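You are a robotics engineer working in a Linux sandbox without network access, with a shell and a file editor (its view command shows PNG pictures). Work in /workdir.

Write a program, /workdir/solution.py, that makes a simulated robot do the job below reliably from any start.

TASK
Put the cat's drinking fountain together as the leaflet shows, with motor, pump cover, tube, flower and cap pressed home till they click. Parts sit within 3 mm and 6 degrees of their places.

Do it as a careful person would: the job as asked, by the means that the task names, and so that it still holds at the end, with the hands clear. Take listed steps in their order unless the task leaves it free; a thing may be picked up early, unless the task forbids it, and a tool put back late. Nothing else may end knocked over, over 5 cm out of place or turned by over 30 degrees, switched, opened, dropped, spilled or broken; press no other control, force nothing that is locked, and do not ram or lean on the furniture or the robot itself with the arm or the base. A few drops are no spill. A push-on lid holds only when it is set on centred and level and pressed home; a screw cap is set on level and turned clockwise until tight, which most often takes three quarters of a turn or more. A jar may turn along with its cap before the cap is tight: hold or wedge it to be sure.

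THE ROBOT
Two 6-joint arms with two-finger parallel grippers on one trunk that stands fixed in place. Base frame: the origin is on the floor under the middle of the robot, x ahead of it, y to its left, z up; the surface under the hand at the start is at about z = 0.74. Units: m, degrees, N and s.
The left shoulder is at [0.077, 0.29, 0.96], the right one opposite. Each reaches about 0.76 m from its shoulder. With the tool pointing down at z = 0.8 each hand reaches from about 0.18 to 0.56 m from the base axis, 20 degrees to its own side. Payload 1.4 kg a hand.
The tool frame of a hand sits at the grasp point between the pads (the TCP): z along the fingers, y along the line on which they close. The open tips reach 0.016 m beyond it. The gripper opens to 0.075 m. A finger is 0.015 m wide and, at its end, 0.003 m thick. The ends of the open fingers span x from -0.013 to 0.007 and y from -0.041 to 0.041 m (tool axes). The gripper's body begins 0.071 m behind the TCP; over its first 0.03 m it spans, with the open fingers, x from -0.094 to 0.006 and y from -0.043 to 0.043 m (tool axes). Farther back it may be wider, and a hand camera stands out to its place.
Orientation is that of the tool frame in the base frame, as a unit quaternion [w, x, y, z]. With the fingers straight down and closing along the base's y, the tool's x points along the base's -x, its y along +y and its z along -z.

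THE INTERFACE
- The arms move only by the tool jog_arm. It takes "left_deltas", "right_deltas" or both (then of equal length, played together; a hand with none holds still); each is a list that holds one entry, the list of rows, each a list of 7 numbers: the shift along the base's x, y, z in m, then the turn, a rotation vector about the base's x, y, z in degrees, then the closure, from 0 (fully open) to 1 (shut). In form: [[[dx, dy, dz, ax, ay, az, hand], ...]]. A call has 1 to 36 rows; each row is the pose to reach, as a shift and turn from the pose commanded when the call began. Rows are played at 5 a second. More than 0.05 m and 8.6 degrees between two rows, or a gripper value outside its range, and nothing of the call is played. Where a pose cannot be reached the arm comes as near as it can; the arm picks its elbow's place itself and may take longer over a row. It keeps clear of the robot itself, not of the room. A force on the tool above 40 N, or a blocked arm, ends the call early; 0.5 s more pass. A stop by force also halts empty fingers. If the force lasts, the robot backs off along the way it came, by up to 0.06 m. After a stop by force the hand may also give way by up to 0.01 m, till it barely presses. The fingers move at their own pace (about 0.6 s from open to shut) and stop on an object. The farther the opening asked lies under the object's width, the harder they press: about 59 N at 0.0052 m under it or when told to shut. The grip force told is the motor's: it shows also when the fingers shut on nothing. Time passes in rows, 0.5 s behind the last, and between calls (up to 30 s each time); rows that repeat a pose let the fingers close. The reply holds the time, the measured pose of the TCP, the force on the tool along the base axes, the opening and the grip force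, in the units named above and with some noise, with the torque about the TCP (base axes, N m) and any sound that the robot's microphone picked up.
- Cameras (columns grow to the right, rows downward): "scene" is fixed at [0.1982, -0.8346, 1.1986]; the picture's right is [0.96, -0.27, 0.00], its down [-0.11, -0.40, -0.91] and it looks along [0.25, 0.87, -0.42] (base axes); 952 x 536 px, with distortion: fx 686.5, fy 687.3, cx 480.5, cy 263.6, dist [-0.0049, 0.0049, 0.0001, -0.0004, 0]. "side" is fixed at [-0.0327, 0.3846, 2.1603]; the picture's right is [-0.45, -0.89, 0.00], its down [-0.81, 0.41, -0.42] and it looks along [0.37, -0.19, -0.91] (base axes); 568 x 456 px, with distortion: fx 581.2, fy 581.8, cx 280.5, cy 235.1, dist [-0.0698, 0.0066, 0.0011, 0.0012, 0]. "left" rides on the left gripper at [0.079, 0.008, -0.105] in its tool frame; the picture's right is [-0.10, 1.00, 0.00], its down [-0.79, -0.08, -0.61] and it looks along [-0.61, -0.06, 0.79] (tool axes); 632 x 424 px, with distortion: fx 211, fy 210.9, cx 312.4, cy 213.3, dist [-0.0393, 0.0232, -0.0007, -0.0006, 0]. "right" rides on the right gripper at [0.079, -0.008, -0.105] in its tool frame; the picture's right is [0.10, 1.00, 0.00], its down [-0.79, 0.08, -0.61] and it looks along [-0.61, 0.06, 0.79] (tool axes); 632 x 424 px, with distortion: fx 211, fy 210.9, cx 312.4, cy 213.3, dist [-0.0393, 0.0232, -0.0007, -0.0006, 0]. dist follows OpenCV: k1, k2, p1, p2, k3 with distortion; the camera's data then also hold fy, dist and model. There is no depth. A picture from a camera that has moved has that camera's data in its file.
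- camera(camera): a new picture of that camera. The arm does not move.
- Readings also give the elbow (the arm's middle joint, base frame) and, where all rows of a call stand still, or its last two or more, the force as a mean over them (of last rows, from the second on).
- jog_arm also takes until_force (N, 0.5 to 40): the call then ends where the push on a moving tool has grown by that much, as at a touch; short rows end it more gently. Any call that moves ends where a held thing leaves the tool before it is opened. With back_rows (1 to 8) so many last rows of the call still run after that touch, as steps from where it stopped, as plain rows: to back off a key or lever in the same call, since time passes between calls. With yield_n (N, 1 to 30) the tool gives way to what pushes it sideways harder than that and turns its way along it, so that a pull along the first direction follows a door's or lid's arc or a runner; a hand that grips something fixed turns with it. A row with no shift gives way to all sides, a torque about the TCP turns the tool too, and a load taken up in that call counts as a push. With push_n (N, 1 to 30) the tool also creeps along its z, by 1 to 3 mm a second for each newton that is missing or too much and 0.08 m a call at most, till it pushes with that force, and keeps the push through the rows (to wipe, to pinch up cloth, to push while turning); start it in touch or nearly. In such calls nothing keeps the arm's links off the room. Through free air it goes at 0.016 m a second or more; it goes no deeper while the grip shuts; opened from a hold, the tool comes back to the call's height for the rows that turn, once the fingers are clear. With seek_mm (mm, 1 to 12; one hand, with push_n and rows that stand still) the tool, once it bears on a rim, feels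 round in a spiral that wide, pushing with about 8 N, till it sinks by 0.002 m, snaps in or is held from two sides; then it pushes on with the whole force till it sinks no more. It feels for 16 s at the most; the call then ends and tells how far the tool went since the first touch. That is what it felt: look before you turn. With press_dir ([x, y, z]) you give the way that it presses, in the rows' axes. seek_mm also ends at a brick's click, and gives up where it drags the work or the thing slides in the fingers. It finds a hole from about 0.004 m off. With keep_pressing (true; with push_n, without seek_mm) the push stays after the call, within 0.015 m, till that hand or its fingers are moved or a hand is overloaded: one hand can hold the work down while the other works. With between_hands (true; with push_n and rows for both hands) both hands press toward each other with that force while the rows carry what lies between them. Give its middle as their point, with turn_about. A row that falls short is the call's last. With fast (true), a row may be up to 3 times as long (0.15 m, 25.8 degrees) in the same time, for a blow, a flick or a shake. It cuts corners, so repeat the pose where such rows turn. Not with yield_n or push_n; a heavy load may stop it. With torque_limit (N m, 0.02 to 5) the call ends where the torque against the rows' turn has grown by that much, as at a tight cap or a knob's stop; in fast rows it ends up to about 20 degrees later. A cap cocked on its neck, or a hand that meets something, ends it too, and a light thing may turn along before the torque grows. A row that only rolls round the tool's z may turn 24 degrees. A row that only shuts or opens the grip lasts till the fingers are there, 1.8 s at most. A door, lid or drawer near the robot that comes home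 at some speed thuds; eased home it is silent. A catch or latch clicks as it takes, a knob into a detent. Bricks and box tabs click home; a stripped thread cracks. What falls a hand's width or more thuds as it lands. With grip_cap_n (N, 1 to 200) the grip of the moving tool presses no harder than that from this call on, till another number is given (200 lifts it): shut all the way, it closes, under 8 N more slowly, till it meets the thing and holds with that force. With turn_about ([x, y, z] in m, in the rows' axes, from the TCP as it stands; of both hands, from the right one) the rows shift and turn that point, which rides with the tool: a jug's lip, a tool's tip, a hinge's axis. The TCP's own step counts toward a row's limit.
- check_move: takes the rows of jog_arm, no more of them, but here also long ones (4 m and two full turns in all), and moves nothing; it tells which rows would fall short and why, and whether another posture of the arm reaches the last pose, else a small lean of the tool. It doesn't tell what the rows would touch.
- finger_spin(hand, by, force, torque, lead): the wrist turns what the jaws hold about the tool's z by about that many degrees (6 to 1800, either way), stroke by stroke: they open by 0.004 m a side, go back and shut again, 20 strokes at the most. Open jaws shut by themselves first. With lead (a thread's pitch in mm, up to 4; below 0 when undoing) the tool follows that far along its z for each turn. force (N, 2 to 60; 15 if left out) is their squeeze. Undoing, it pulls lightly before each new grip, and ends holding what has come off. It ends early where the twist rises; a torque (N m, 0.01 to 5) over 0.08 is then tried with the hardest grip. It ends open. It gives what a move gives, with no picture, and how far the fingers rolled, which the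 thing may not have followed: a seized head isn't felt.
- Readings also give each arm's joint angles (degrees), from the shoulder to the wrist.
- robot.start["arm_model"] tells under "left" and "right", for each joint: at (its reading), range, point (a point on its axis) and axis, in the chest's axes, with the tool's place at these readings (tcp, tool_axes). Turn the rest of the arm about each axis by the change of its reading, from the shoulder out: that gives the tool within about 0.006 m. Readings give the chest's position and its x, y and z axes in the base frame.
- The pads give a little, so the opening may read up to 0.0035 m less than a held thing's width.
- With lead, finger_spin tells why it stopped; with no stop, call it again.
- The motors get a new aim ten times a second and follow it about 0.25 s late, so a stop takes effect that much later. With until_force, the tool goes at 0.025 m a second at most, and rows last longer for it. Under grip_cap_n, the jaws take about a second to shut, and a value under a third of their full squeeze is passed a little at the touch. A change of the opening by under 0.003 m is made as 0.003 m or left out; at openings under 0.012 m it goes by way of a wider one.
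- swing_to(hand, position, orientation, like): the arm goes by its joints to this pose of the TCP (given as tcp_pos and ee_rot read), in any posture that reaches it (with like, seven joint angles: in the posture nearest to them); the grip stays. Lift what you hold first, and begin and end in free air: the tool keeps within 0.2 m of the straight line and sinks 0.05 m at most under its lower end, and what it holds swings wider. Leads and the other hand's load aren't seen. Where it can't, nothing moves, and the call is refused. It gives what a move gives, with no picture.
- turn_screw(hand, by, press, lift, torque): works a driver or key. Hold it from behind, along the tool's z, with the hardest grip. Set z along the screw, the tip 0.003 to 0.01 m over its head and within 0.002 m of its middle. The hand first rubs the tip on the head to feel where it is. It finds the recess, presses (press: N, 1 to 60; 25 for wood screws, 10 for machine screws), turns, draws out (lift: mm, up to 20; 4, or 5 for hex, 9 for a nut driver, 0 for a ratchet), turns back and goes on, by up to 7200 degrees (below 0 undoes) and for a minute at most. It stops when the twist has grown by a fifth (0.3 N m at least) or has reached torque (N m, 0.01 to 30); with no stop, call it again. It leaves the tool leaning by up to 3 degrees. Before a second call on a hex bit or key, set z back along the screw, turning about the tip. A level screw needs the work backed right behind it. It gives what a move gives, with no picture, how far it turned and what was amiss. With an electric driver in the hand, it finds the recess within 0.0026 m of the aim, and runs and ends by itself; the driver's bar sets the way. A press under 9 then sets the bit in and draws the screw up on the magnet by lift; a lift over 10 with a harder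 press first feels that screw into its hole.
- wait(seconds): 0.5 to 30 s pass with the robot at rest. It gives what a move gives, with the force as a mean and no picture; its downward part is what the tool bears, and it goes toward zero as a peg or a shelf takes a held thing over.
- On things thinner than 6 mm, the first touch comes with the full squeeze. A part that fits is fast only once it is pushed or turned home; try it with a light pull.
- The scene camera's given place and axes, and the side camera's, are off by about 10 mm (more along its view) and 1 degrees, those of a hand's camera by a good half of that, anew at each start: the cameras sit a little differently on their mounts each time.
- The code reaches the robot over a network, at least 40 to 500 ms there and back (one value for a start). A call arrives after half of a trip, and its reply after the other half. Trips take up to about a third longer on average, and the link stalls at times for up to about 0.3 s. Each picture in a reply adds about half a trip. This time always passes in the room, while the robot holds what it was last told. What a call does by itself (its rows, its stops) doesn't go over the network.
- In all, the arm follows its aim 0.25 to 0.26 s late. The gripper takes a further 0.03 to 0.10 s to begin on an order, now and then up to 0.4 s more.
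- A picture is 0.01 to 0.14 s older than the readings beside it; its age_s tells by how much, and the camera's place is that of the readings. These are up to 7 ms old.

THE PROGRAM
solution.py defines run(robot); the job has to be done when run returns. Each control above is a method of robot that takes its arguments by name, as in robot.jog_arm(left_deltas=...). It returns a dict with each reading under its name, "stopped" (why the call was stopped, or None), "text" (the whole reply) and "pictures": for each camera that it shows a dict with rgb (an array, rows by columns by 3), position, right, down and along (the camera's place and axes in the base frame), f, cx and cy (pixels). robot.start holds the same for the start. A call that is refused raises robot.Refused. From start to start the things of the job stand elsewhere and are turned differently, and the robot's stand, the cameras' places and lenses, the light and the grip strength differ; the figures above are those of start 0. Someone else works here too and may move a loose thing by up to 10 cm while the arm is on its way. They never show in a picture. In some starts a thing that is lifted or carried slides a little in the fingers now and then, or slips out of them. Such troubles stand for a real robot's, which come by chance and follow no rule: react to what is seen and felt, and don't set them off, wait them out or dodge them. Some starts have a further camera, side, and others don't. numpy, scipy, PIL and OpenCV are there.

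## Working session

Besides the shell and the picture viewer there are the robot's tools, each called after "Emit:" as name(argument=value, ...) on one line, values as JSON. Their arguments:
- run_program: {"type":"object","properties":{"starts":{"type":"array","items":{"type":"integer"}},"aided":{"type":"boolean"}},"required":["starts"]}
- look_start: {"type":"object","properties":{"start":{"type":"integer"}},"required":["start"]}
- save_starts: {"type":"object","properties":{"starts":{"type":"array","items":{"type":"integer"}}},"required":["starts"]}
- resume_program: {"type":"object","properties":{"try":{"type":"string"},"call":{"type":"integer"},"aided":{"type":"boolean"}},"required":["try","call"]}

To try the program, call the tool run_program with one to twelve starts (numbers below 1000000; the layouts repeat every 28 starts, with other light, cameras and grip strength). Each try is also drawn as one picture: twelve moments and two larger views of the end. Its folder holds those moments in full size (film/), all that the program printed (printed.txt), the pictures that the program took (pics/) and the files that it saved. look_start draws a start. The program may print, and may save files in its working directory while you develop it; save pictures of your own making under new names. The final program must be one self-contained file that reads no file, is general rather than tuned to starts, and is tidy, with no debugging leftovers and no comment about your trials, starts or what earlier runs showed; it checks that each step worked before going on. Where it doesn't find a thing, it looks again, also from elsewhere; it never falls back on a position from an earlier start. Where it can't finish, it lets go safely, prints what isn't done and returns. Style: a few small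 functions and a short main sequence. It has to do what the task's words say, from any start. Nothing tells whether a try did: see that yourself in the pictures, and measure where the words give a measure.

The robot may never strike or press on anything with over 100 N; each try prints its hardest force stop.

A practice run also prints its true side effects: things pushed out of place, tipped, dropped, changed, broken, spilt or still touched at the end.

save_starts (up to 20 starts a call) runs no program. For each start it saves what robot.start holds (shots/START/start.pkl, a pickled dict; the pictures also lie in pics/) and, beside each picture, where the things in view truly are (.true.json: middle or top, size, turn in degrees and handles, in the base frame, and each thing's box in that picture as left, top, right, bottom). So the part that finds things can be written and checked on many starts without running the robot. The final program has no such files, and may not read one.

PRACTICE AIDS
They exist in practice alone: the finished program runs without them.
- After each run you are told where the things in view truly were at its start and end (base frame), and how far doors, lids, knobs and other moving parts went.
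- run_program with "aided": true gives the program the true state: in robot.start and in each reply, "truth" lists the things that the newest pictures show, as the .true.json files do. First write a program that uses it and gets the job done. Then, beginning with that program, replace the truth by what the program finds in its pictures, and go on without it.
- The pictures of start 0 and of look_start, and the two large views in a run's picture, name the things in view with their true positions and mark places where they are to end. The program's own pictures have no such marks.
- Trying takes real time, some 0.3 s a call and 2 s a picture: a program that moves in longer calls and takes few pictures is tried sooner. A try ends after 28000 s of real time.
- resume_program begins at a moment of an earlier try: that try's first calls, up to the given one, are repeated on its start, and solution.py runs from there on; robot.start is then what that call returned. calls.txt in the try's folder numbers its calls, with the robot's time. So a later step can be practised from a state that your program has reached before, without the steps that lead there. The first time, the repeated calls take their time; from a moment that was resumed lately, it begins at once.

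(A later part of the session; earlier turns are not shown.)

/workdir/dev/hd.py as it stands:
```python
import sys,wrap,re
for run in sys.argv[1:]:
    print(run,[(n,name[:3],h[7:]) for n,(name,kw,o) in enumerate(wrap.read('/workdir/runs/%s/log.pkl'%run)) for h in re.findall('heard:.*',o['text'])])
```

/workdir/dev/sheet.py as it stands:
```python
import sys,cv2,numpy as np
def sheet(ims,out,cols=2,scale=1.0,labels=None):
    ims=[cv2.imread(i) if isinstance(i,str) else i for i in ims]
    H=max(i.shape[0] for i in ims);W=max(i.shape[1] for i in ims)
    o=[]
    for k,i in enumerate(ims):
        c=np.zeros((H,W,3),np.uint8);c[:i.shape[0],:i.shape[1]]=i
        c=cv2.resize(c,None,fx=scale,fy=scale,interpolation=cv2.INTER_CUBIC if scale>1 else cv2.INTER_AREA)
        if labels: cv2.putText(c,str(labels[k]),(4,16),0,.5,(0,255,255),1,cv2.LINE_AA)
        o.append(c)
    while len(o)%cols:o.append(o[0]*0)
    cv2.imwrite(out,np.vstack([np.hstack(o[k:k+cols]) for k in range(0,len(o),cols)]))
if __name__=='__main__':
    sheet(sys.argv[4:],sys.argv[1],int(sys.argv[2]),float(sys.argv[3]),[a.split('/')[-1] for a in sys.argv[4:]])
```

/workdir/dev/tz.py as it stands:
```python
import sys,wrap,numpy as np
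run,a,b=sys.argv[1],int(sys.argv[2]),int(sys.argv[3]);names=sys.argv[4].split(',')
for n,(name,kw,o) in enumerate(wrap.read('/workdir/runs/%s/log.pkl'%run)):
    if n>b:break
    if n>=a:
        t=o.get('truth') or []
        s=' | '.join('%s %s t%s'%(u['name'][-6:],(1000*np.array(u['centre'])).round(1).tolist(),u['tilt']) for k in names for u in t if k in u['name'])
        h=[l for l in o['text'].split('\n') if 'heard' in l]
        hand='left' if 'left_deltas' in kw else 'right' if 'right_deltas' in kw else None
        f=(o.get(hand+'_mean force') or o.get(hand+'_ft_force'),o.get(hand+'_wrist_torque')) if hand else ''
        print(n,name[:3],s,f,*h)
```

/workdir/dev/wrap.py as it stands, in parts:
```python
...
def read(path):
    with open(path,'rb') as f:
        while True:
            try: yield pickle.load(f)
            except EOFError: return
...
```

```bash
cd /workdir/dev; python tz.py 024_start37 904 913 dish,basin; python tz.py 024_start37 968 980 dish,basin;  ./q 024_start37 965 980 170; python - <<'E'
import wrap,numpy as np
np.set_printoptions(precision=3,suppress=True,linewidth=200)
for n,(name,kw,o) in enumerate(wrap.read('/workdir/runs/024_start37/log.pkl')):
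    if n in(906,907,908):
        print(n,name,list(kw));print([l for l in o['text'].split('\n') if l.startswith(('stop','left_tcp','right_tcp','left_ft','left_ee'))])
        if n==908:print(np.array(kw['left_deltas'][0])[::2])
    if n>908:break
E
```

```text
904 jog g dish [472.0, 218.0, 760.0] t1 |  basin [488.0, 0.0, 775.0] t0 ([0.47, 0.21, -0.96], [0.04, 0.01, 0.03])
905 cam g dish [472.0, 218.0, 760.0] t1 |  basin [488.0, 0.0, 775.0] t0 
906 jog g dish [472.0, 218.0, 760.0] t1 |  basin [488.0, 0.0, 775.0] t0 ([-1.5, 0.8, 0.3], [0.0, -0.03, -0.04])
907 jog g dish [472.0, 218.0, 760.0] t1 |  basin [488.0, 0.0, 775.0] t0 ([0.37, -0.33, 0.24], [0.04, 0.05, -0.04])
908 jog g dish [518.0, 191.0, 760.0] t1 |  basin [488.0, -1.0, 775.0] t0 ([-17.54, -1.55, 19.34], [0.03, 0.04, -0.01])
909 jog g dish [539.0, 187.0, 760.0] t1 |  basin [488.0, -1.0, 775.0] t0 ([-6.9, -1.81, 6.05], [0.08, -0.46, -0.07])
910 jog g dish [540.0, 187.0, 760.0] t1 |  basin [488.0, -1.0, 775.0] t0 ([-1.88, -0.67, 2.42], [0.09, -0.23, -0.09])
911 cam g dish [540.0, 187.0, 760.0] t1 |  basin [488.0, -1.0, 775.0] t0 
912 jog g dish [544.0, 186.0, 760.0] t1 |  basin [488.0, -1.0, 775.0] t0 ([-1.45, -0.61, 2.32], [0.07, -0.12, -0.05])
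913 cam g dish [544.0, 186.0, 760.0] t1 |  basin [488.0, -1.0, 775.0] t0 
968 cam g dish [557.0, 177.0, 760.0] t1 |  basin [488.0, -4.0, 775.0] t0 
969 jog g dish [557.0, 177.0, 760.0] t1 |  basin [488.0, -4.0, 775.0] t0 ([-2.79, -1.06, -0.74], [0.0, 0.03, -0.01])
970 cam g dish [557.0, 177.0, 760.0] t1 |  basin [488.0, -4.0, 775.0] t0 
971 jog g dish [557.0, 177.0, 760.0] t1 |  basin [488.0, -4.0, 775.0] t0 ([-1.26, 0.24, -0.56], [-0.02, -0.01, -0.02])
972 jog g dish [598.0, 146.0, 761.0] t2 |  basin [490.0, -8.0, 775.0] t0 ([-1.6, -0.2, 2.3], [-0.06, -0.4, 0.14])
973 jog g dish [626.0, 112.0, 759.0] t1 |  basin [493.0, -23.0, 775.0] t0 ([-3.94, 2.3, 6.37], [0.02, 0.02, 0.01])
974 jog g dish [626.0, 112.0, 759.0] t1 |  basin [493.0, -23.0, 775.0] t0 ([0.38, 0.05, -0.18], [-0.01, 0.02, 0.0])
975 cam g dish [626.0, 112.0, 759.0] t1 |  basin [493.0, -23.0, 775.0] t0 
976 jog g dish [626.0, 112.0, 759.0] t1 |  basin [493.0, -23.0, 775.0] t0 ([1.71, -0.4, 0.13], [0.0, -0.01, -0.03])
977 cam g dish [626.0, 112.0, 759.0] t1 |  basin [493.0, -23.0, 775.0] t0 
978 jog g dish [626.0, 112.0, 759.0] t1 |  basin [493.0, -23.0, 775.0] t0 ([-1.47, 0.63, -0.42], [-0.02, 0.02, -0.03])
979 cam g dish [626.0, 112.0, 759.0] t1 |  basin [493.0, -23.0, 775.0] t0 
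980 jog g dish [626.0, 112.0, 759.0] t1 |  basin [493.0, -23.0, 775.0] t0 ([-4.77, 1.15, 0.3], [-0.02, -0.06, -0.01])
#965 r travel [368.5 -274.8 953.4] L[0.3 1.8 -3.4] F -0.8 w 75.0 
#966 @r [-1. 0.7 -0.1 0. 0.1 0.1] basi 1239/81
#967 r travel [337.9 -103.7 945.7] L[0.6 -1.3 4.3] F -0.3 w 75.0 
#968 @r [-0.4 0.5 -1.3 -0.3 0.2 0.1] basi 1323/84
#969 r travel [480.8 -55.4 970.9] L[3.6 0.4 -0.9] F -0.7 w 75.0 
#970 @r [0.1 -0.3 -1.9 -0.3 0. 0.] basi 1589/89
#970 NEXT_MOVE dish[554.4 172.8 757.5] None
#970 plan left lean 20 r 507 joints [15. 51. 77. 28. 91. 1.] to [0. 0. 72.7] True
#970 PICK left dish[554.4 172.8 757.5] [-3.3 1.9 38.1]
#971 r travel [309.3 -413.5 968.6] L[-4.6 -0.5 1.3] F -0.6 w 75.0 
#972 l travel [532.8 192.7 837.] L[0. 0. 0.] F 2.3 w 75.0 stopped in row 27 (left hand): the force on the tool passed its limit at 40 N (the readings are from after the s
#972 TROUBLE Trouble the left arm was stopped
#972 NEXT_MOVE dish[554.4 172.8 757.5] None
#972 plan left lean 20 r 507 joints [14. 52. 75. 31. 81. -28.] to [0. 0. 72.7] True
#972 PICK left dish[554.4 172.8 757.5] [-1.9 3.3 38.1]
#973 l travel [556.5 172.8 813.2] L[-4.9 2.5 -1.2] F 6.4 w 75.0 
#974 l set_fingers [554.6 171.4 811.7] L[1.8 1.5 1.5] F -0.2 w 44.1 
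#975 follow basin [484.9 -7.7 775.1] -> [484.9 -7.7 775.1] False true off [8.1 -15.3 -0.1]
#975 follow dish [554.4 172.8 757.5] -> [554.4 172.8 757.5] False true off [71.6 -60.8 1.5]
#975 @l [0. 0. -0. 0. 0. 0.] 
#976 l steer [550.8 174.6 803.7] L[2.6 2.3 1.] F 0.1 w 44.1 
#977 follow dish [554.4 172.8 757.5] -> [554.4 172.8 757.5] False true off [71.6 -60.8 1.5]
#977 @l [-2.2 3.6 -4.5 -0.2 1. 0.] basi 880/50
#978 l steer [551.9 175.4 803.] L[2.3 2.2 1.1] F -0.4 w 44.1 
#979 follow dish [554.4 172.8 757.5] -> [554.4 172.8 757.5] False true off [71.6 -60.8 1.5]
#979 @l [0. 4.6 4.6 0.1 0. 0.] basi 931/69
#979 TROUBLE Moved something has been moved
#979 NEXT_MOVE dish[554.4 172.8 757.5] None
#979 plan left lean 20 r 509 joints [14. 59. 61. 49. 71. -74.] to [0. 0. 72.7] True
#979 PICK left dish[554.4 172.8 757.5] [1. 3.6 38.1]
#980 l travel [555.5 174.9 813.1] L[1. 3.9 -0.1] F 0.3 w 44.1 
906 jog_arm ['right_deltas']
['left_tcp_pos: [0.3035, 0.4227, 0.9697]', 'left_ee_rot: [0.032, -0.198, 0.98, 0.003]', 'left_ft_force: [0.8, 0.1, 0.0]', 'right_tcp_pos: [0.3308, -0.3158, 0.9761]']
907 jog_arm ['right_deltas']
['left_tcp_pos: [0.3035, 0.4227, 0.9697]', 'left_ee_rot: [0.032, -0.198, 0.98, 0.003]', 'left_ft_force: [-0.4, 0.4, 0.2]', 'right_tcp_pos: [0.3096, -0.4054, 0.9765]']
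908 jog_arm ['left_deltas']
['left_tcp_pos: [0.4446, 0.2197, 0.832]', 'left_ee_rot: [0.17, 0.151, 0.974, -0.024]', 'left_ft_force: [0.5, -0.1, 1.1]', 'right_tcp_pos: [0.3095, -0.4055, 0.9764]', 'stops so far: 1, the hardest at 40 N', 'stopped in row 25 (left hand): the force on the tool passed its limit at 40 N (the readings are from after the stop); the commanded pose is now the measured one']
[[  0.      0.     -0.      0.     -0.     -0.      0.307]
 [  0.      0.     -0.      0.     -0.     -0.      0.307]
 [  0.013  -0.03   -0.     -0.115  -0.053  -7.274   0.307]
 [  0.022  -0.062  -0.     -0.236  -0.094 -14.548   0.307]
 [  0.028  -0.095  -0.     -0.362  -0.12  -21.822   0.307]
 [  0.029  -0.128  -0.     -0.494  -0.133 -29.096   0.307]
 [  0.027  -0.161  -0.     -0.63   -0.132 -36.37    0.307]
 [  0.043  -0.182  -0.018  -0.361  -2.41  -40.016   0.307]
 [  0.079  -0.189  -0.053   0.316  -6.978 -40.001   0.307]
 [  0.111  -0.196  -0.088   0.995 -11.546 -39.943   0.307]
 [  0.139  -0.201  -0.121   1.673 -16.114 -39.843   0.307]
 [  0.163  -0.206  -0.15    2.353 -20.681 -39.701   0.307]
 [  0.163  -0.206  -0.15    2.353 -20.681 -39.701   0.307]]
```

```bash
cd /workdir; ls runs/024_start37/ runs/024_start37/film; cd dev; python - <<'E'
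import wrap,numpy as np,cv2,glob
o=next(wrap.read('/workdir/runs/024_start37/log.pkl'))[2]
print([(t['name'],t['centre']) for t in o['truth'] if t['name'] not in wrap.NAMES])
fs=sorted(glob.glob('/workdir/runs/024_start37/film/*'))
from sheet import sheet
ims=[np.asarray(o['pictures']['scene']['rgb'],np.uint8)[...,::-1]]+[cv2.resize(cv2.imread(f),(952,536)) for f in (fs[5],fs[6],fs[-1])]
sheet(ims,'../v/a.png',2)
E
```

```text
runs/024_start37/:
calls.txt
film
film.png
joints.pkl
log.pkl
pics
printed.txt
solution.py
trace.txt
used.txt

runs/024_start37/film:
00_0s.png
01_58s.png
02_148s.png
03_298s.png
04_464s.png
05_709s.png
06_986s.png
07_1218s.png
08_1506s.png
09_2060s.png
10_2531s.png
11_2972s.png
[]
```

View /workdir/v/a.png

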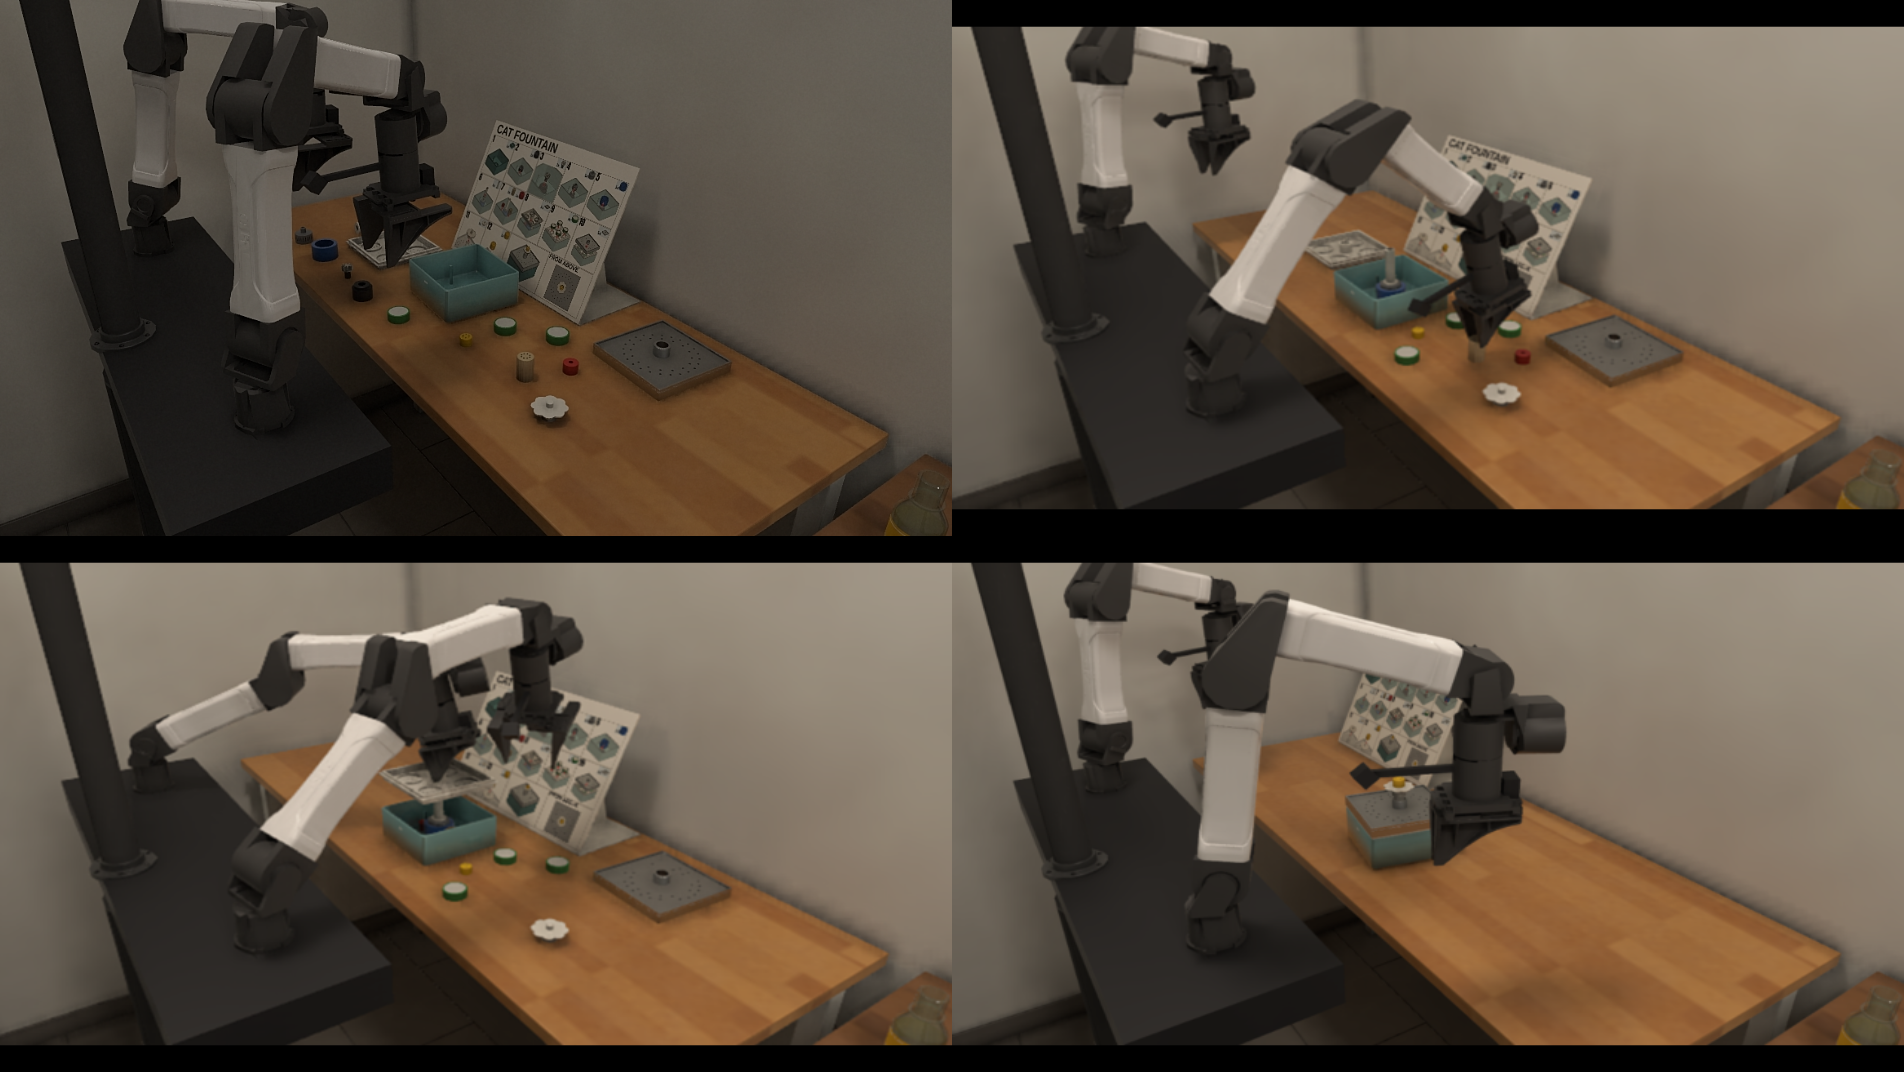

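```bash
cd /workdir/dev; ./q 024_start37 880 894 130;  ./q 024_start42 458 480 130; python - <<'E'
import wrap,numpy as np,cv2,glob
from sheet import sheet
ims=[]
for r in sorted(glob.glob('/workdir/runs/02[24]_start*')):
    fs=sorted(glob.glob(r+'/film/*'))
    for f in (fs[0],fs[-1]):
        im=cv2.imread(f);im=cv2.resize(im,(480,270));cv2.putText(im,r[-11:]+f[-10:-4],(4,16),0,.5,(0,255,255),1);ims.append(im)
sheet(ims,'../v/a.png',4)
E
```

```text
#880 @r [0.1 -0.2 0. 0.1 -0. -0.] 
#881 r set_fingers [692. -366.4 776.] L[0.5 -0.5 -1.4] F 0.7 w 27.3 
#882 r pick [686.5 -366.5 788.4] L[6.1 -0.4 6.2] F -2.6 w 27.3 e[0.1 -4.6 0.9] f10.8/9 t1.4/1
#883 @r [0. 0. 0. -0. -0. 0.] h0.85 e[1.1 -4.4 0.3] f11.4/9 t1.6/1 
#883 PUT_DOWN right [456. 200. 740.]
#885 r travel [455.9 189.8 872.6] L[1.2 5. 7.6] F -2.2 w 27.3 e[4. -9.7 -4.] f95.7/88 t1.2/2
#886 follow basin [486.9 -9.6 775.2] -> [486.9 -9.6 775.2] False true off [1.1 9.6 -0.2]
#886 @r [0. -0. -0. -0. -0. 0.] h0.85 e[3.8 -9.9 -3.8] f95.6/88 t1.1/2 
#887 r steer [448.7 196.3 807.] L[2.1 -1.3 -5.] F -0.8 w 27.3 e[4. -10.1 -3.4] f30.1/25 t0.5/1
#888 r steer [450.7 195. 800.2] L[2.3 -1.2 -3.2] F -0.7 w 27.3 e[2.1 -8.7 -3.5] f23.2/19 t0.2/0
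#889 @r [0.1 -0.1 1. -0. -0.1 -0.1] h0.86 e[1.9 -8.1 -4.6] f24.3/19 t0.2/0 basi 31/68
#890 r steer [452. 196.1 785.3] L[1.2 -2. -5.6] F -0.4 w 27.3 e[1.7 -8.2 -4.7] f8.4/3 t0.1/0
#891 @r [0.5 -3. -0.2 -0. 0.1 0.1] h0.86 e[0.6 -0.8 -4.4] f8.2/3 t0.2/0 basi 35/99
#892 r steer [452.1 196.2 783.8] L[-0. -2.9 -6.6] F -0.1 w 27.3 e[1.9 -2.1 -4.3] f7.1/1 t0.8/1
#893 @r [0. -0.2 0.1 -0. -0. -0.] h0.87 e[1.9 -1.5 -4.4] f7.1/1 t0.8/1 basi 23/100
#893 SINK right 0.0 3
#894 r sink [452.8 197.6 782.9] L[-0.7 -4.6 -9.2] F 1.9 w 27.3 e[2.1 -1.4 -3.5] f6.2/0 t1.3/1
#458 l unload [458.6 129. 797.5] L[2.3 0.5 -0.8] F 0.5 w 24.5 e[-0.1 0.1 -1.] f32.7/32 t0.9/1 head pan, tilt: [5.7, 57.4]
#459 @l [0.4 1.2 1.2 0.2 0.1 0.1] h0.85 e[-1.1 -1.4 -2.2] f33.9/32 t1.2/1 basi 279/87 filt 133/62
#459 RELEASE left 36
#460 l set_fingers [459.1 129.2 798.3] L[2.2 1.6 -0.4] F 1.1 w 36.4 e[-1.3 -0.4 -25.9] f33.5/8 t1.0/0 head pan, tilt: [5.7, 57.4]
#461 l release [459.3 130.8 817.6] L[2. -0.2 2.2] F -1.3 w 36.4 head pan, tilt: [5.7, 57.4]
#462 @l [-0.9 -0.4 -0.6 0.2 -0.1 -0.] basi 439/79 filt 141/70
#462 seated float off [0.1 0.1 -0.1] ([0.748, 0.766], 0, 163.0) -91.0 check 7/1.00 1.0 [0.9 -0.3 0.1 -0. 0. 0.] due 0
#462 NEXT_MOVE filter holder[585. 476.5 753.2] None
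#462 plan left lean 15 r 551 joints [-19. 70. 42. 48. 89. 1.] to [0. 0. 59.] True
#462 PICK left filter holder[585. 476.5 753.2] [-2.8 -0.7 27.]
#463 l travel [580. 473.9 811.6] L[4.3 1.5 2.8] F -0.3 w 36.4 head pan, tilt: [5.7, 57.4]
#464 l set_fingers [580.9 475.1 813.4] L[-0.9 -1.3 -2.] F -0.1 w 44.5 head pan, tilt: [5.7, 57.4]
#465 follow filter holder [585. 476.5 753.2] -> [590.5 488.2 754.4] True true off [-3.5 -9.2 -1.4]
#465 @l [-0. -0. -0. -0. 0. -0.] 
#466 l steer [588.4 488.1 794.] L[-1.6 -2.2 -3.] F 0.2 w 44.5 head pan, tilt: [5.7, 57.4]
#467 @l [-3.1 -1.2 -4.3 -1.2 -0. -0.] 
#467 TROUBLE Moved something has been moved
#467 NEXT_MOVE filter holder[594.7 489.7 754.5] None
#467 plan left lean 20 r 564 joints [-19. 67. 46. 42. 94. 15.] to [0. 0. 59.] True
#467 PICK left filter holder[594.7 489.7 754.5] [-3.3 -1.9 27.1]
#468 l travel [573.1 481.9 799.9] L[0. 0. 0.] F 0.4 w 44.5 head pan, tilt: [5.7, 57.4] stopped in row 4 (left hand): the force on 
#468 TROUBLE Trouble the left arm was stopped
#468 NEXT_MOVE filter holder[594.7 489.7 754.5] None
#468 plan left lean 20 r 564 joints [-21. 69. 43. 46. 79. -29.] to [0. 0. 59.] True
#468 PICK left filter holder[594.7 489.7 754.5] [-3.6 1. 27.1]
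#469 l travel [566.6 480. 801.7] L[0. 0. 0.] F 0.3 w 44.5 head pan, tilt: [5.7, 57.4] stopped in row 3 (left hand): the force on t
#469 TROUBLE Trouble the left arm was stopped
#469 NEXT_MOVE filter holder[594.7 489.7 754.5] None
#469 plan left lean 20 r 565 joints [-19. 73. 36. 53. 103. 45.] to [0. 0. 59.] True
#469 PICK left filter holder[594.7 489.7 754.5] [-1.9 -3.3 27.1]
#470 l travel [557.7 476.7 799.6] L[0. 0. 0.] F -0.3 w 44.5 head pan, tilt: [5.7, 57.4] stopped in row 5 (left hand): the force on
#470 TROUBLE Trouble the left arm was stopped
#470 NEXT_MOVE filter holder[594.7 489.7 754.5] None
#470 plan left lean 25 r 565 joints [-23. 73. 36. 54. 67. -61.] to [0. 0. 59.] True
#470 PICK left filter holder[594.7 489.7 754.5] [-3.3 3.3 27.]
#471 l travel [542.9 471.7 791.7] L[0. 0. 0.] F -2.9 w 44.5 head pan, tilt: [5.7, 57.4] stopped in row 6 (left hand): the force on
#471 TROUBLE Trouble the left arm was stopped
#471 NEXT_MOVE filter holder[594.7 489.7 754.5] None
#471 plan left lean 45 r 560 joints [-20. 48. 96. -14. 89. 0.] to [540. 368. 740.] False
#471 PICK left filter holder[594.7 489.7 754.5] [-7.5 -2. 25.6]
#472 l travel [592.3 489.1 816.2] L[-4.6 -2. -6.2] F -1.0 w 44.5 head pan, tilt: [5.7, 57.4]
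#473 l set_fingers [592.2 489. 816.1] L[0.1 0.1 0.1] F -0.5 w 44.5 head pan, tilt: [5.7, 57.4]
#474 follow filter holder [594.7 489.7 754.5] -> [579.6 484.5 752.4] True true off [6.4 -4.5 0.6]
#474 @l [0. 0. 0. -0. -0. -0.] 
#474 TROUBLE Moved something has been moved
#474 NEXT_MOVE filter holder[579.6 484.5 752.4] None
#474 plan left lean 25 r 550 joints [-16. 74. 34. 62. 114. 78.] to [0. 0. 59.] True
#474 PICK left filter holder[579.6 484.5 752.4] [-0. -4.6 27.]
#475 l travel [560.1 469.4 794.4] L[0. 0. 0.] F -1.1 w 44.5 head pan, tilt: [5.7, 57.4] stopped in row 30 (left hand): the force o
#475 TROUBLE Trouble the left arm was stopped
#475 NEXT_MOVE filter holder[579.6 484.5 752.4] None
#475 plan left lean 0 r 551 joints [-24. 76. 30. 69. 90. 101.] to [0. 0. 59.] True
#475 PICK left filter holder[579.6 484.5 752.4] [0. -0. 26.]
#476 l travel [564.2 470.3 798.2] L[0. 0. 0.] F -3.5 w 44.5 head pan, tilt: [5.7, 57.4] stopped in row 7 (left hand): the force on
#476 TROUBLE Trouble the left arm was stopped
#476 NEXT_MOVE filter holder[579.6 484.5 752.4] None
#476 plan left lean 0 r 551 joints [-15. 77. 28. 70. 90. -100.] to [0. 0. 59.] True
#476 PICK left filter holder[579.6 484.5 752.4] [0. 0. 26.]
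#477 l travel [557. 467. 814.5] L[0. 0. 0.] F -0.2 w 44.5 head pan, tilt: [5.7, 57.4] stopped in row 8 (left hand): the force on t
#477 TROUBLE Trouble the left arm was stopped
#477 NEXT_MOVE filter holder[579.6 484.5 752.4] None
#477 plan left lean 15 r 548 joints [-20. 69. 43. 48. 90. 1.] to [0. 0. 59.] True
#477 PICK left filter holder[579.6 484.5 752.4] [-2.8 -0.7 27.]
#478 l travel [577.4 484.1 813.2] L[-0.4 -0.8 -0.7] F 0.6 w 44.5 head pan, tilt: [5.7, 57.4]
#479 l set_fingers [577.3 484.1 813.1] L[0.1 0. 0.1] F 0.4 w 44.5 head pan, tilt: [5.7, 57.4]
#480 @l [-2.7 -1.4 -0.5 -0.3 -0.2 -0.] 
```

View /workdir/v/a.png

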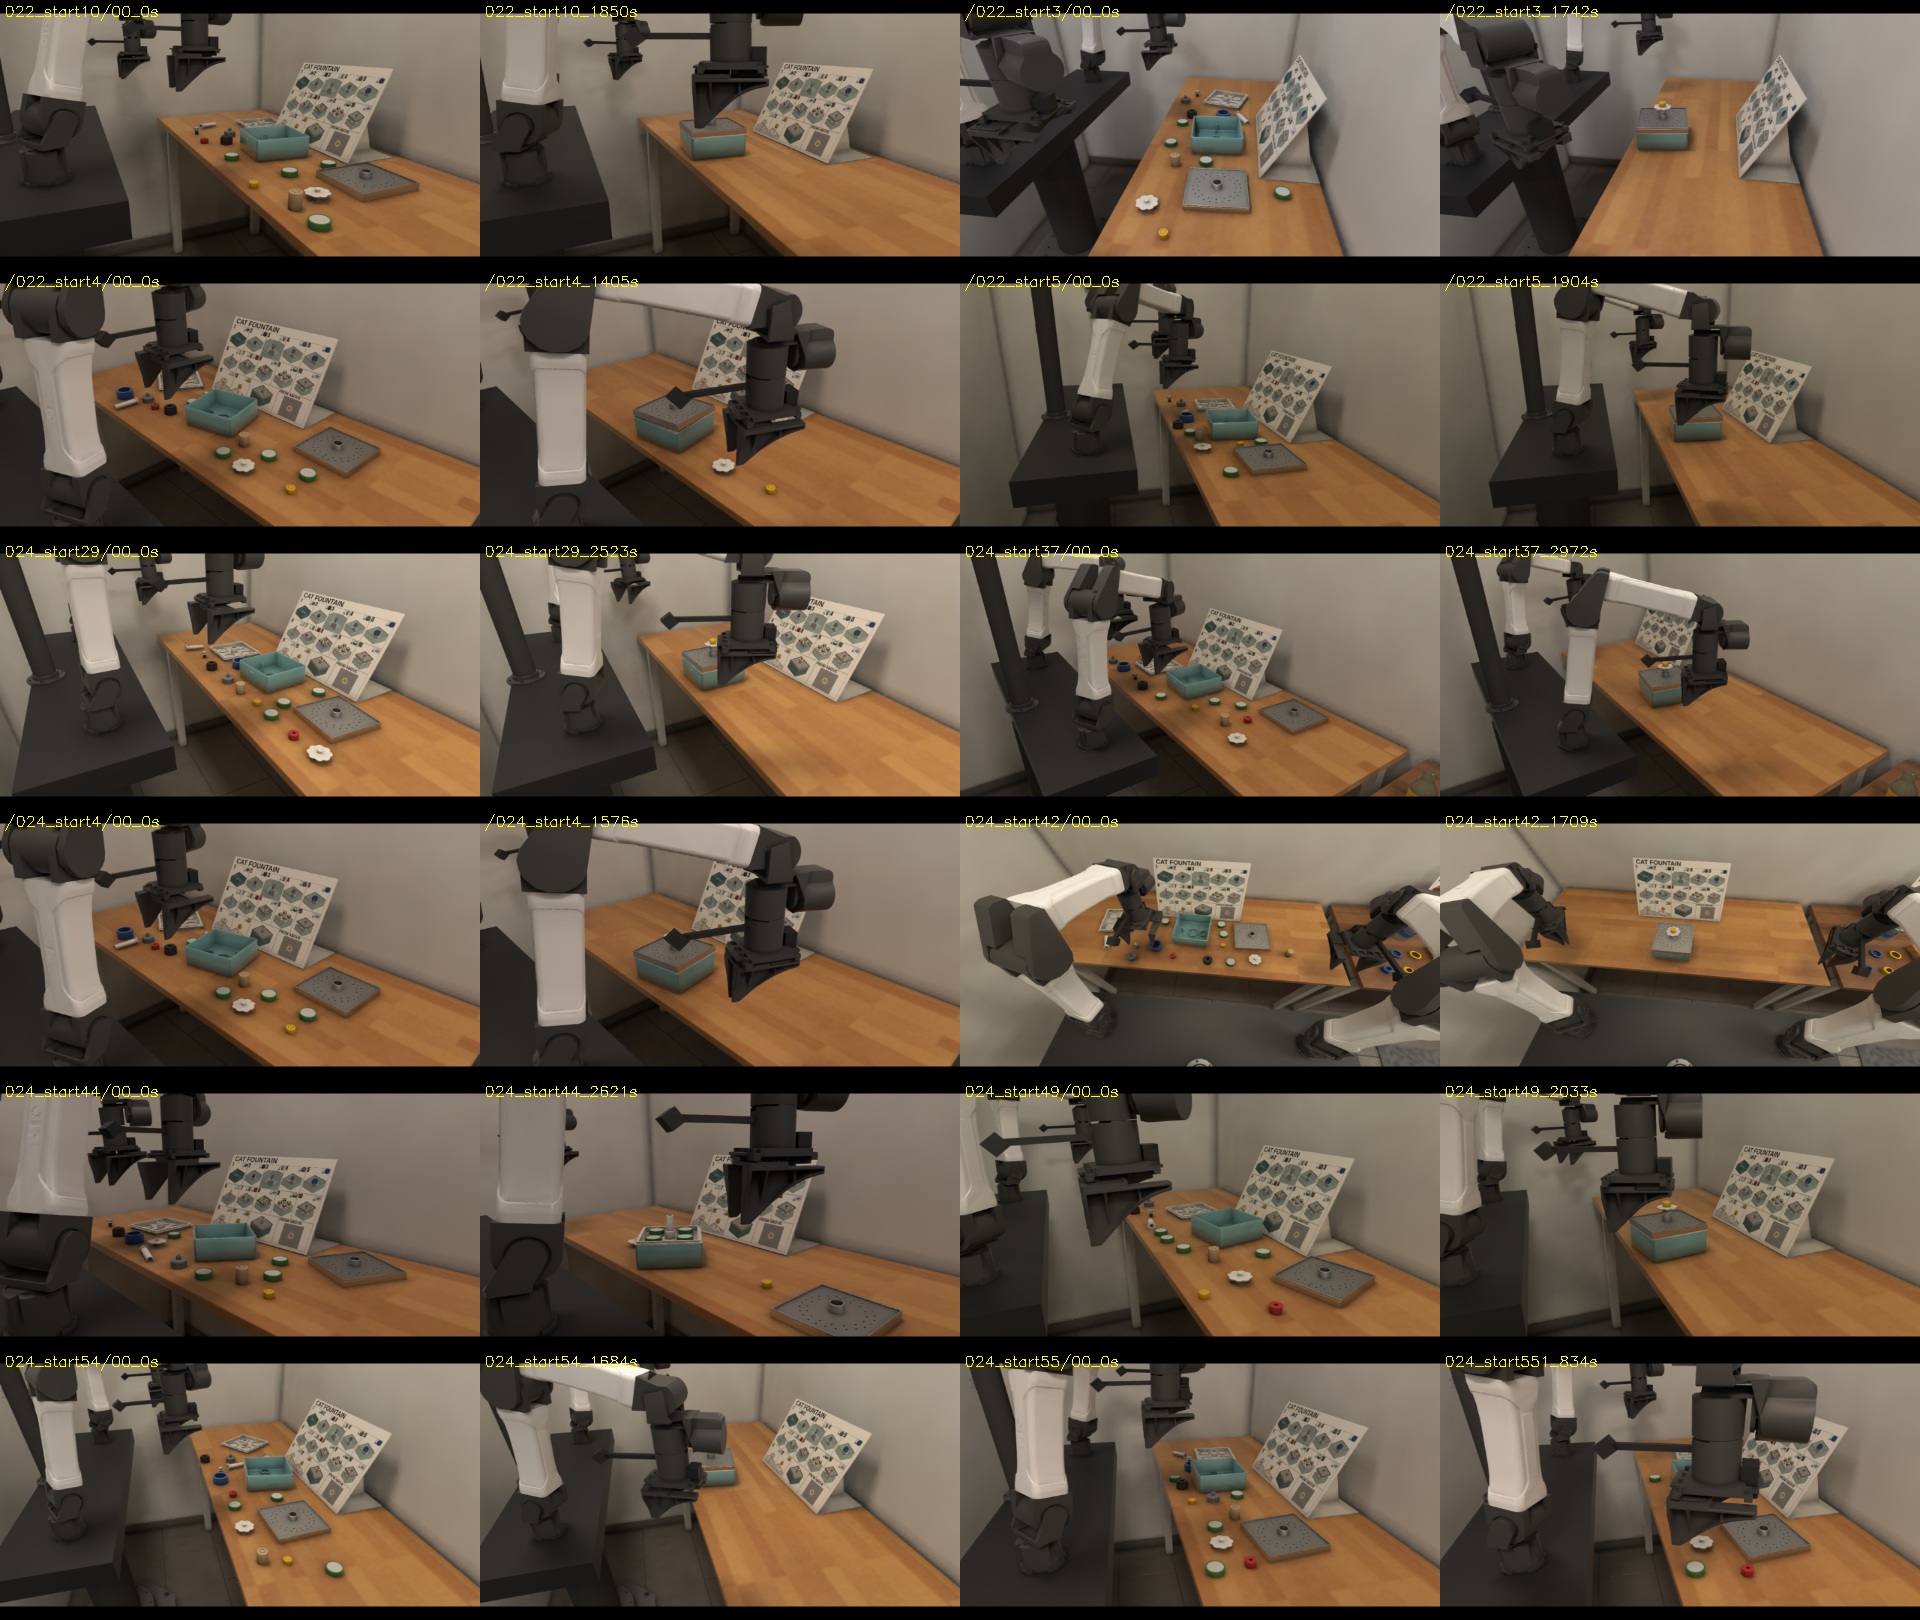

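```bash
cd /workdir/dev; ./q 024_start29 1150 1246 130 | cut -c1-130 | grep -v "r press \|r unload"; python hd.py 024_start29 | tail -3 | cut -c1-600
```

```text
#1150 @r [-0.5 -1.6 2.8 -0.1 0.1 0.1] basi 443/86
#1151 r steer [455.5 -222.7 788.] L[-0.8 -0.7 -0.9] F 0.8 w 37.4 
#1152 @r [-0.4 -0.6 2.2 0.1 0.6 0.] basi 370/61
#1153 r steer [453.8 -222.9 761.9] L[0.8 0.3 -1.3] F 0.9 w 37.4 
#1154 r steer [453.7 -222.5 761.2] L[2.6 0.7 -1.] F 4.9 w 37.4 
#1155 r steer [453.9 -222.3 761.1] L[4.2 1. -0.6] F 5.8 w 37.4 
#1156 r steer [457.2 -221.4 761.4] L[2.4 0.3 -0.5] F 3.8 w 37.4 
#1157 r steer [457. -221.3 761.5] L[0.9 -0.5 -0.5] F 3.5 w 37.4 
#1158 @r [-0. 0.2 1.1 -1. -0. -0.1] basi 232/69 cap 55/58
#1159 r set_fingers [457.5 -220.3 762.4] L[0.4 -1.2 -0.3] F 4.6 w 20.7 
#1160 r pick [457.5 -219.9 780.5] L[0.4 -1.6 1.6] F -1.0 w 20.7 e[-3.1 1. -0.3] f17.9/18 t0.7/0
#1161 @r [0.1 1. -1.5 -0.6 0.2 -0.] h0.85 e[-3.5 -1.5 1.] f16.6/18 t1.1/0 basi 313/66
#1161 INSERT right [0. 0. 136.]
#1161 ENTER right [-0. -0. 136.]
#1162 r travel [481. -23.7 928.] L[-2.8 -2.1 0.2] F -0.7 w 20.7 e[-6. -1.8 0.2] f165.5/166 t0.6/1
#1163 @r [-0.7 -0.1 -3.2 0.3 0.3 0.] h0.77 e[-4.2 -1.9 3.3] f162.3/166 t0.9/1 basi 497/65
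#1164 r steer [477.2 -25.4 916.1] L[1.6 1.3 2.] F 0.2 w 20.7 e[-4.1 -2.1 2.] f153.6/156 t0.6/2
#1165 r steer [479.1 -23.4 919.5] L[1.3 0.5 0.6] F -0.6 w 20.7 e[-4. -2.2 3.5] f157.1/160 t0.7/1
#1166 @r [0.4 -0.2 -0.3 -0.1 0.3 -0.] h0.84 e[-4.9 -1.8 3.9] f156.8/160 t0.8/1 basi 491/71
#1167 r steer [478.1 -24.4 911.5] L[1.5 1. -0.7] F 0.5 w 20.7 e[-4.4 -2.9 3.7] f149.0/152 t0.5/2
#1168 r steer [477.2 -23.5 908.5] L[2.5 0.6 0.9] F -0.4 w 20.7 e[-3.6 -2.7 3.7] f146.0/149 t0.3/2
#1169 r steer [479. -23.3 912.] L[1.8 0. -1.] F -0.4 w 20.7 e[-4.4 -2. 3.1] f149.6/153 t0.3/2
#1170 r steer [477.4 -25. 907.8] L[2.6 1.1 1.4] F 0.6 w 20.7 e[-4.7 -1.2 3.4] f145.3/148 t0.6/2
#1171 r steer [479.8 -22.7 912.1] L[1.1 -0.1 -0.6] F -1.0 w 20.7 e[-5.2 -1.7 4.] f149.7/153 t0.6/2
#1172 @r [-0.1 0.2 -0.2 -0.2 0.3 -0.] h0.84 e[-4.8 -2.3 4.2] f149.4/153 t0.6/2 basi 482/67
#1173 r steer [476.8 -24.9 909.3] L[2.7 0.5 0.3] F 0.4 w 20.7 e[-4.8 -1.7 2.9] f146.7/150 t0.7/2
#1174 r steer [478.7 -23.8 910.4] L[2.5 0. 0.1] F -0.6 w 20.7 e[-4.8 -1.9 3.8] f147.8/151 t0.5/2
#1175 r steer [478.8 -24.6 909.8] L[2.1 0.3 0.6] F -0.4 w 20.7 e[-4.9 -1.1 3.4] f147.2/151 t0.5/2
#1176 @r [-0.2 0.3 -0.4 -0.1 0.2 0.] h0.82 e[-4.5 -1.9 3.9] f146.8/151 t0.5/2 basi 488/69
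#1176 SINK right 136 6
#1177 r sink [478.6 -24.5 903.1] L[2.2 0.5 1.5] F 0.8 w 20.7 e[-4.4 -1.7 4.2] f140.5/144 t0.5/2
#1178 r sink [478.5 -23.6 902.6] L[2.3 -0.4 -0.5] F 0.9 w 20.7 e[-3.3 -2.7 4.7] f140.0/144 t0.4/2
#1179 r sink [479.2 -23.8 902.] L[1.7 -0.1 -2.4] F 6.4 w 20.7 e[-4.1 -2.4 5.3] f139.4/144 t0.4/2
#1180 r sink [479.5 -23.8 901.4] L[1.4 -0.2 -4.4] F 8.8 w 20.7 e[-4.4 -2.5 5.8] f138.9/144 t0.7/1
#1182 @r [-0. 0.2 0.7 -0.2 0.2 0.] h0.78 e[-3.8 -2.3 4.1] f141.6/145 t0.6/1 basi 480/67
#1183 r enter [478.9 -24.2 905.4] L[1.9 0.3 1.1] F -0.4 w 20.7 e[-3.7 -3.3 3.8] f142.9/146 t0.4/2
#1184 r steer [479.5 -23.8 908.] L[2.3 -0.1 -0.1] F -0.7 w 20.7 e[-3.3 -2.6 3.2] f145.5/149 t0.4/2
#1185 r steer [480.7 -23.4 907.5] L[1.6 -0.9 -0.8] F -0.1 w 20.7 e[-4.5 -3. 3.7] f144.9/149 t0.3/2
#1186 r steer [479.1 -24.8 904.9] L[2.4 -0.5 1.1] F -0.4 w 20.7 e[-3.8 -2.6 3.4] f142.3/145 t0.5/2
#1187 r steer [479.9 -24. 907.4] L[2.4 -0.7 0.6] F 0.0 w 20.7 e[-3.7 -2.4 3.9] f144.8/148 t0.4/2
#1188 @r [0.1 -0.1 -0.4 -0.1 0.3 -0.] h0.85 e[-3.8 -2.1 4.3] f144.3/148 t0.4/2 basi 483/66
#1188 SINK right 136 6
#1189 r sink [479.7 -23.8 903.4] L[2.7 -1.1 0.] F 2.2 w 20.7 e[-3.6 -2.4 3.9] f140.7/144 t0.4/2
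#1190 r sink [479.8 -23.8 902.7] L[2.6 -1.1 -1.9] F 4.0 w 20.7 e[-3.7 -2.5 4.6] f140.0/144 t0.5/2
#1191 r sink [480.5 -23.8 901.9] L[1.9 -1. -3.7] F 9.1 w 20.7 e[-4.4 -2.5 5.3] f139.3/144 t0.6/2
#1193 @r [-0. -0. 0. -0.1 0.2 -0.] h0.71 e[-4.7 -2.2 4.2] f140.5/144 t0.6/2 basi 479/69
#1193 RELEASE right 32
#1194 r set_fingers [480.3 -24.6 901.4] L[2.1 -0.3 2.] F 0.3 w 32.0 e[-2.1 -3.7 0.8] f138.8/135 t0.6/30
#1195 r release [481.4 -24.2 926.4] L[1. -0.7 -0.] F -1.4 w 32.0 
#1196 @r [0.1 -0.4 -0.2 0.1 -0. 0.] basi 528/67
#1196 seated cap off [-0.4 -3.3 4.] ([0.875, 0.902], 30, -82.0) -89.0 check 36/0.50 4.2 [2.9 -2.9 0.6 0.8 0. 0.] due 1
#1196 PRESS_ON cap[481.5 -21.8 883.4]
#1197 r travel [477.2 -25.2 942.5] L[2.1 0.6 1.8] F 0.7 w 32.0 
#1198 r set_fingers [477.5 -25.5 943.2] L[-0.3 0.3 -0.8] F -0.6 w 11.7 
#1199 @r [0.2 -0.5 0.1 0.1 -0.1 -0.] basi 531/72
#1200 r steer [478.3 -24.4 940.3] L[-0.5 1.6 -1.8] F 1.0 w 11.7 
#1201 @r [0.1 -0.1 0.1 0.1 -0.1 0.] basi 527/74
#1202 r steer [478.6 -22.7 914.3] L[-1.1 1.3 -1.9] F 2.2 w 11.7 
#1203 @r [-0.2 0.2 -0.1 -0.1 -0.5 0.] basi 519/68
#1204 r set_fingers [479.7 -22. 916.3] L[-2.4 0.8 -4.1] F 2.9 w 3.9 
#1204 PRESS right
#1244 r press_on [505.4 -2.8 861.5] L[-28.3 -18.5 -12.5] F 0.2 w 3.5 
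#1245 r set_fingers [506. -2.6 861.6] L[-28.9 -18.7 -12.6] F 0.5 w 11.3 
#1246 r press_on [479.8 -20. 916.7] L[-2.8 -1.4 -3.3] F -0.7 w 11.3 
#1246 PRESS_ON cap[481.4 -21.2 883.4]
024_start29 [(218, 'jog', 'snap'), (309, 'jog', 'snap'), (469, 'jog', 'snap'), (1141, 'jog', 'snap'), (1213, 'jog', 'pop'), (1261, 'jog', 'snap')]
```

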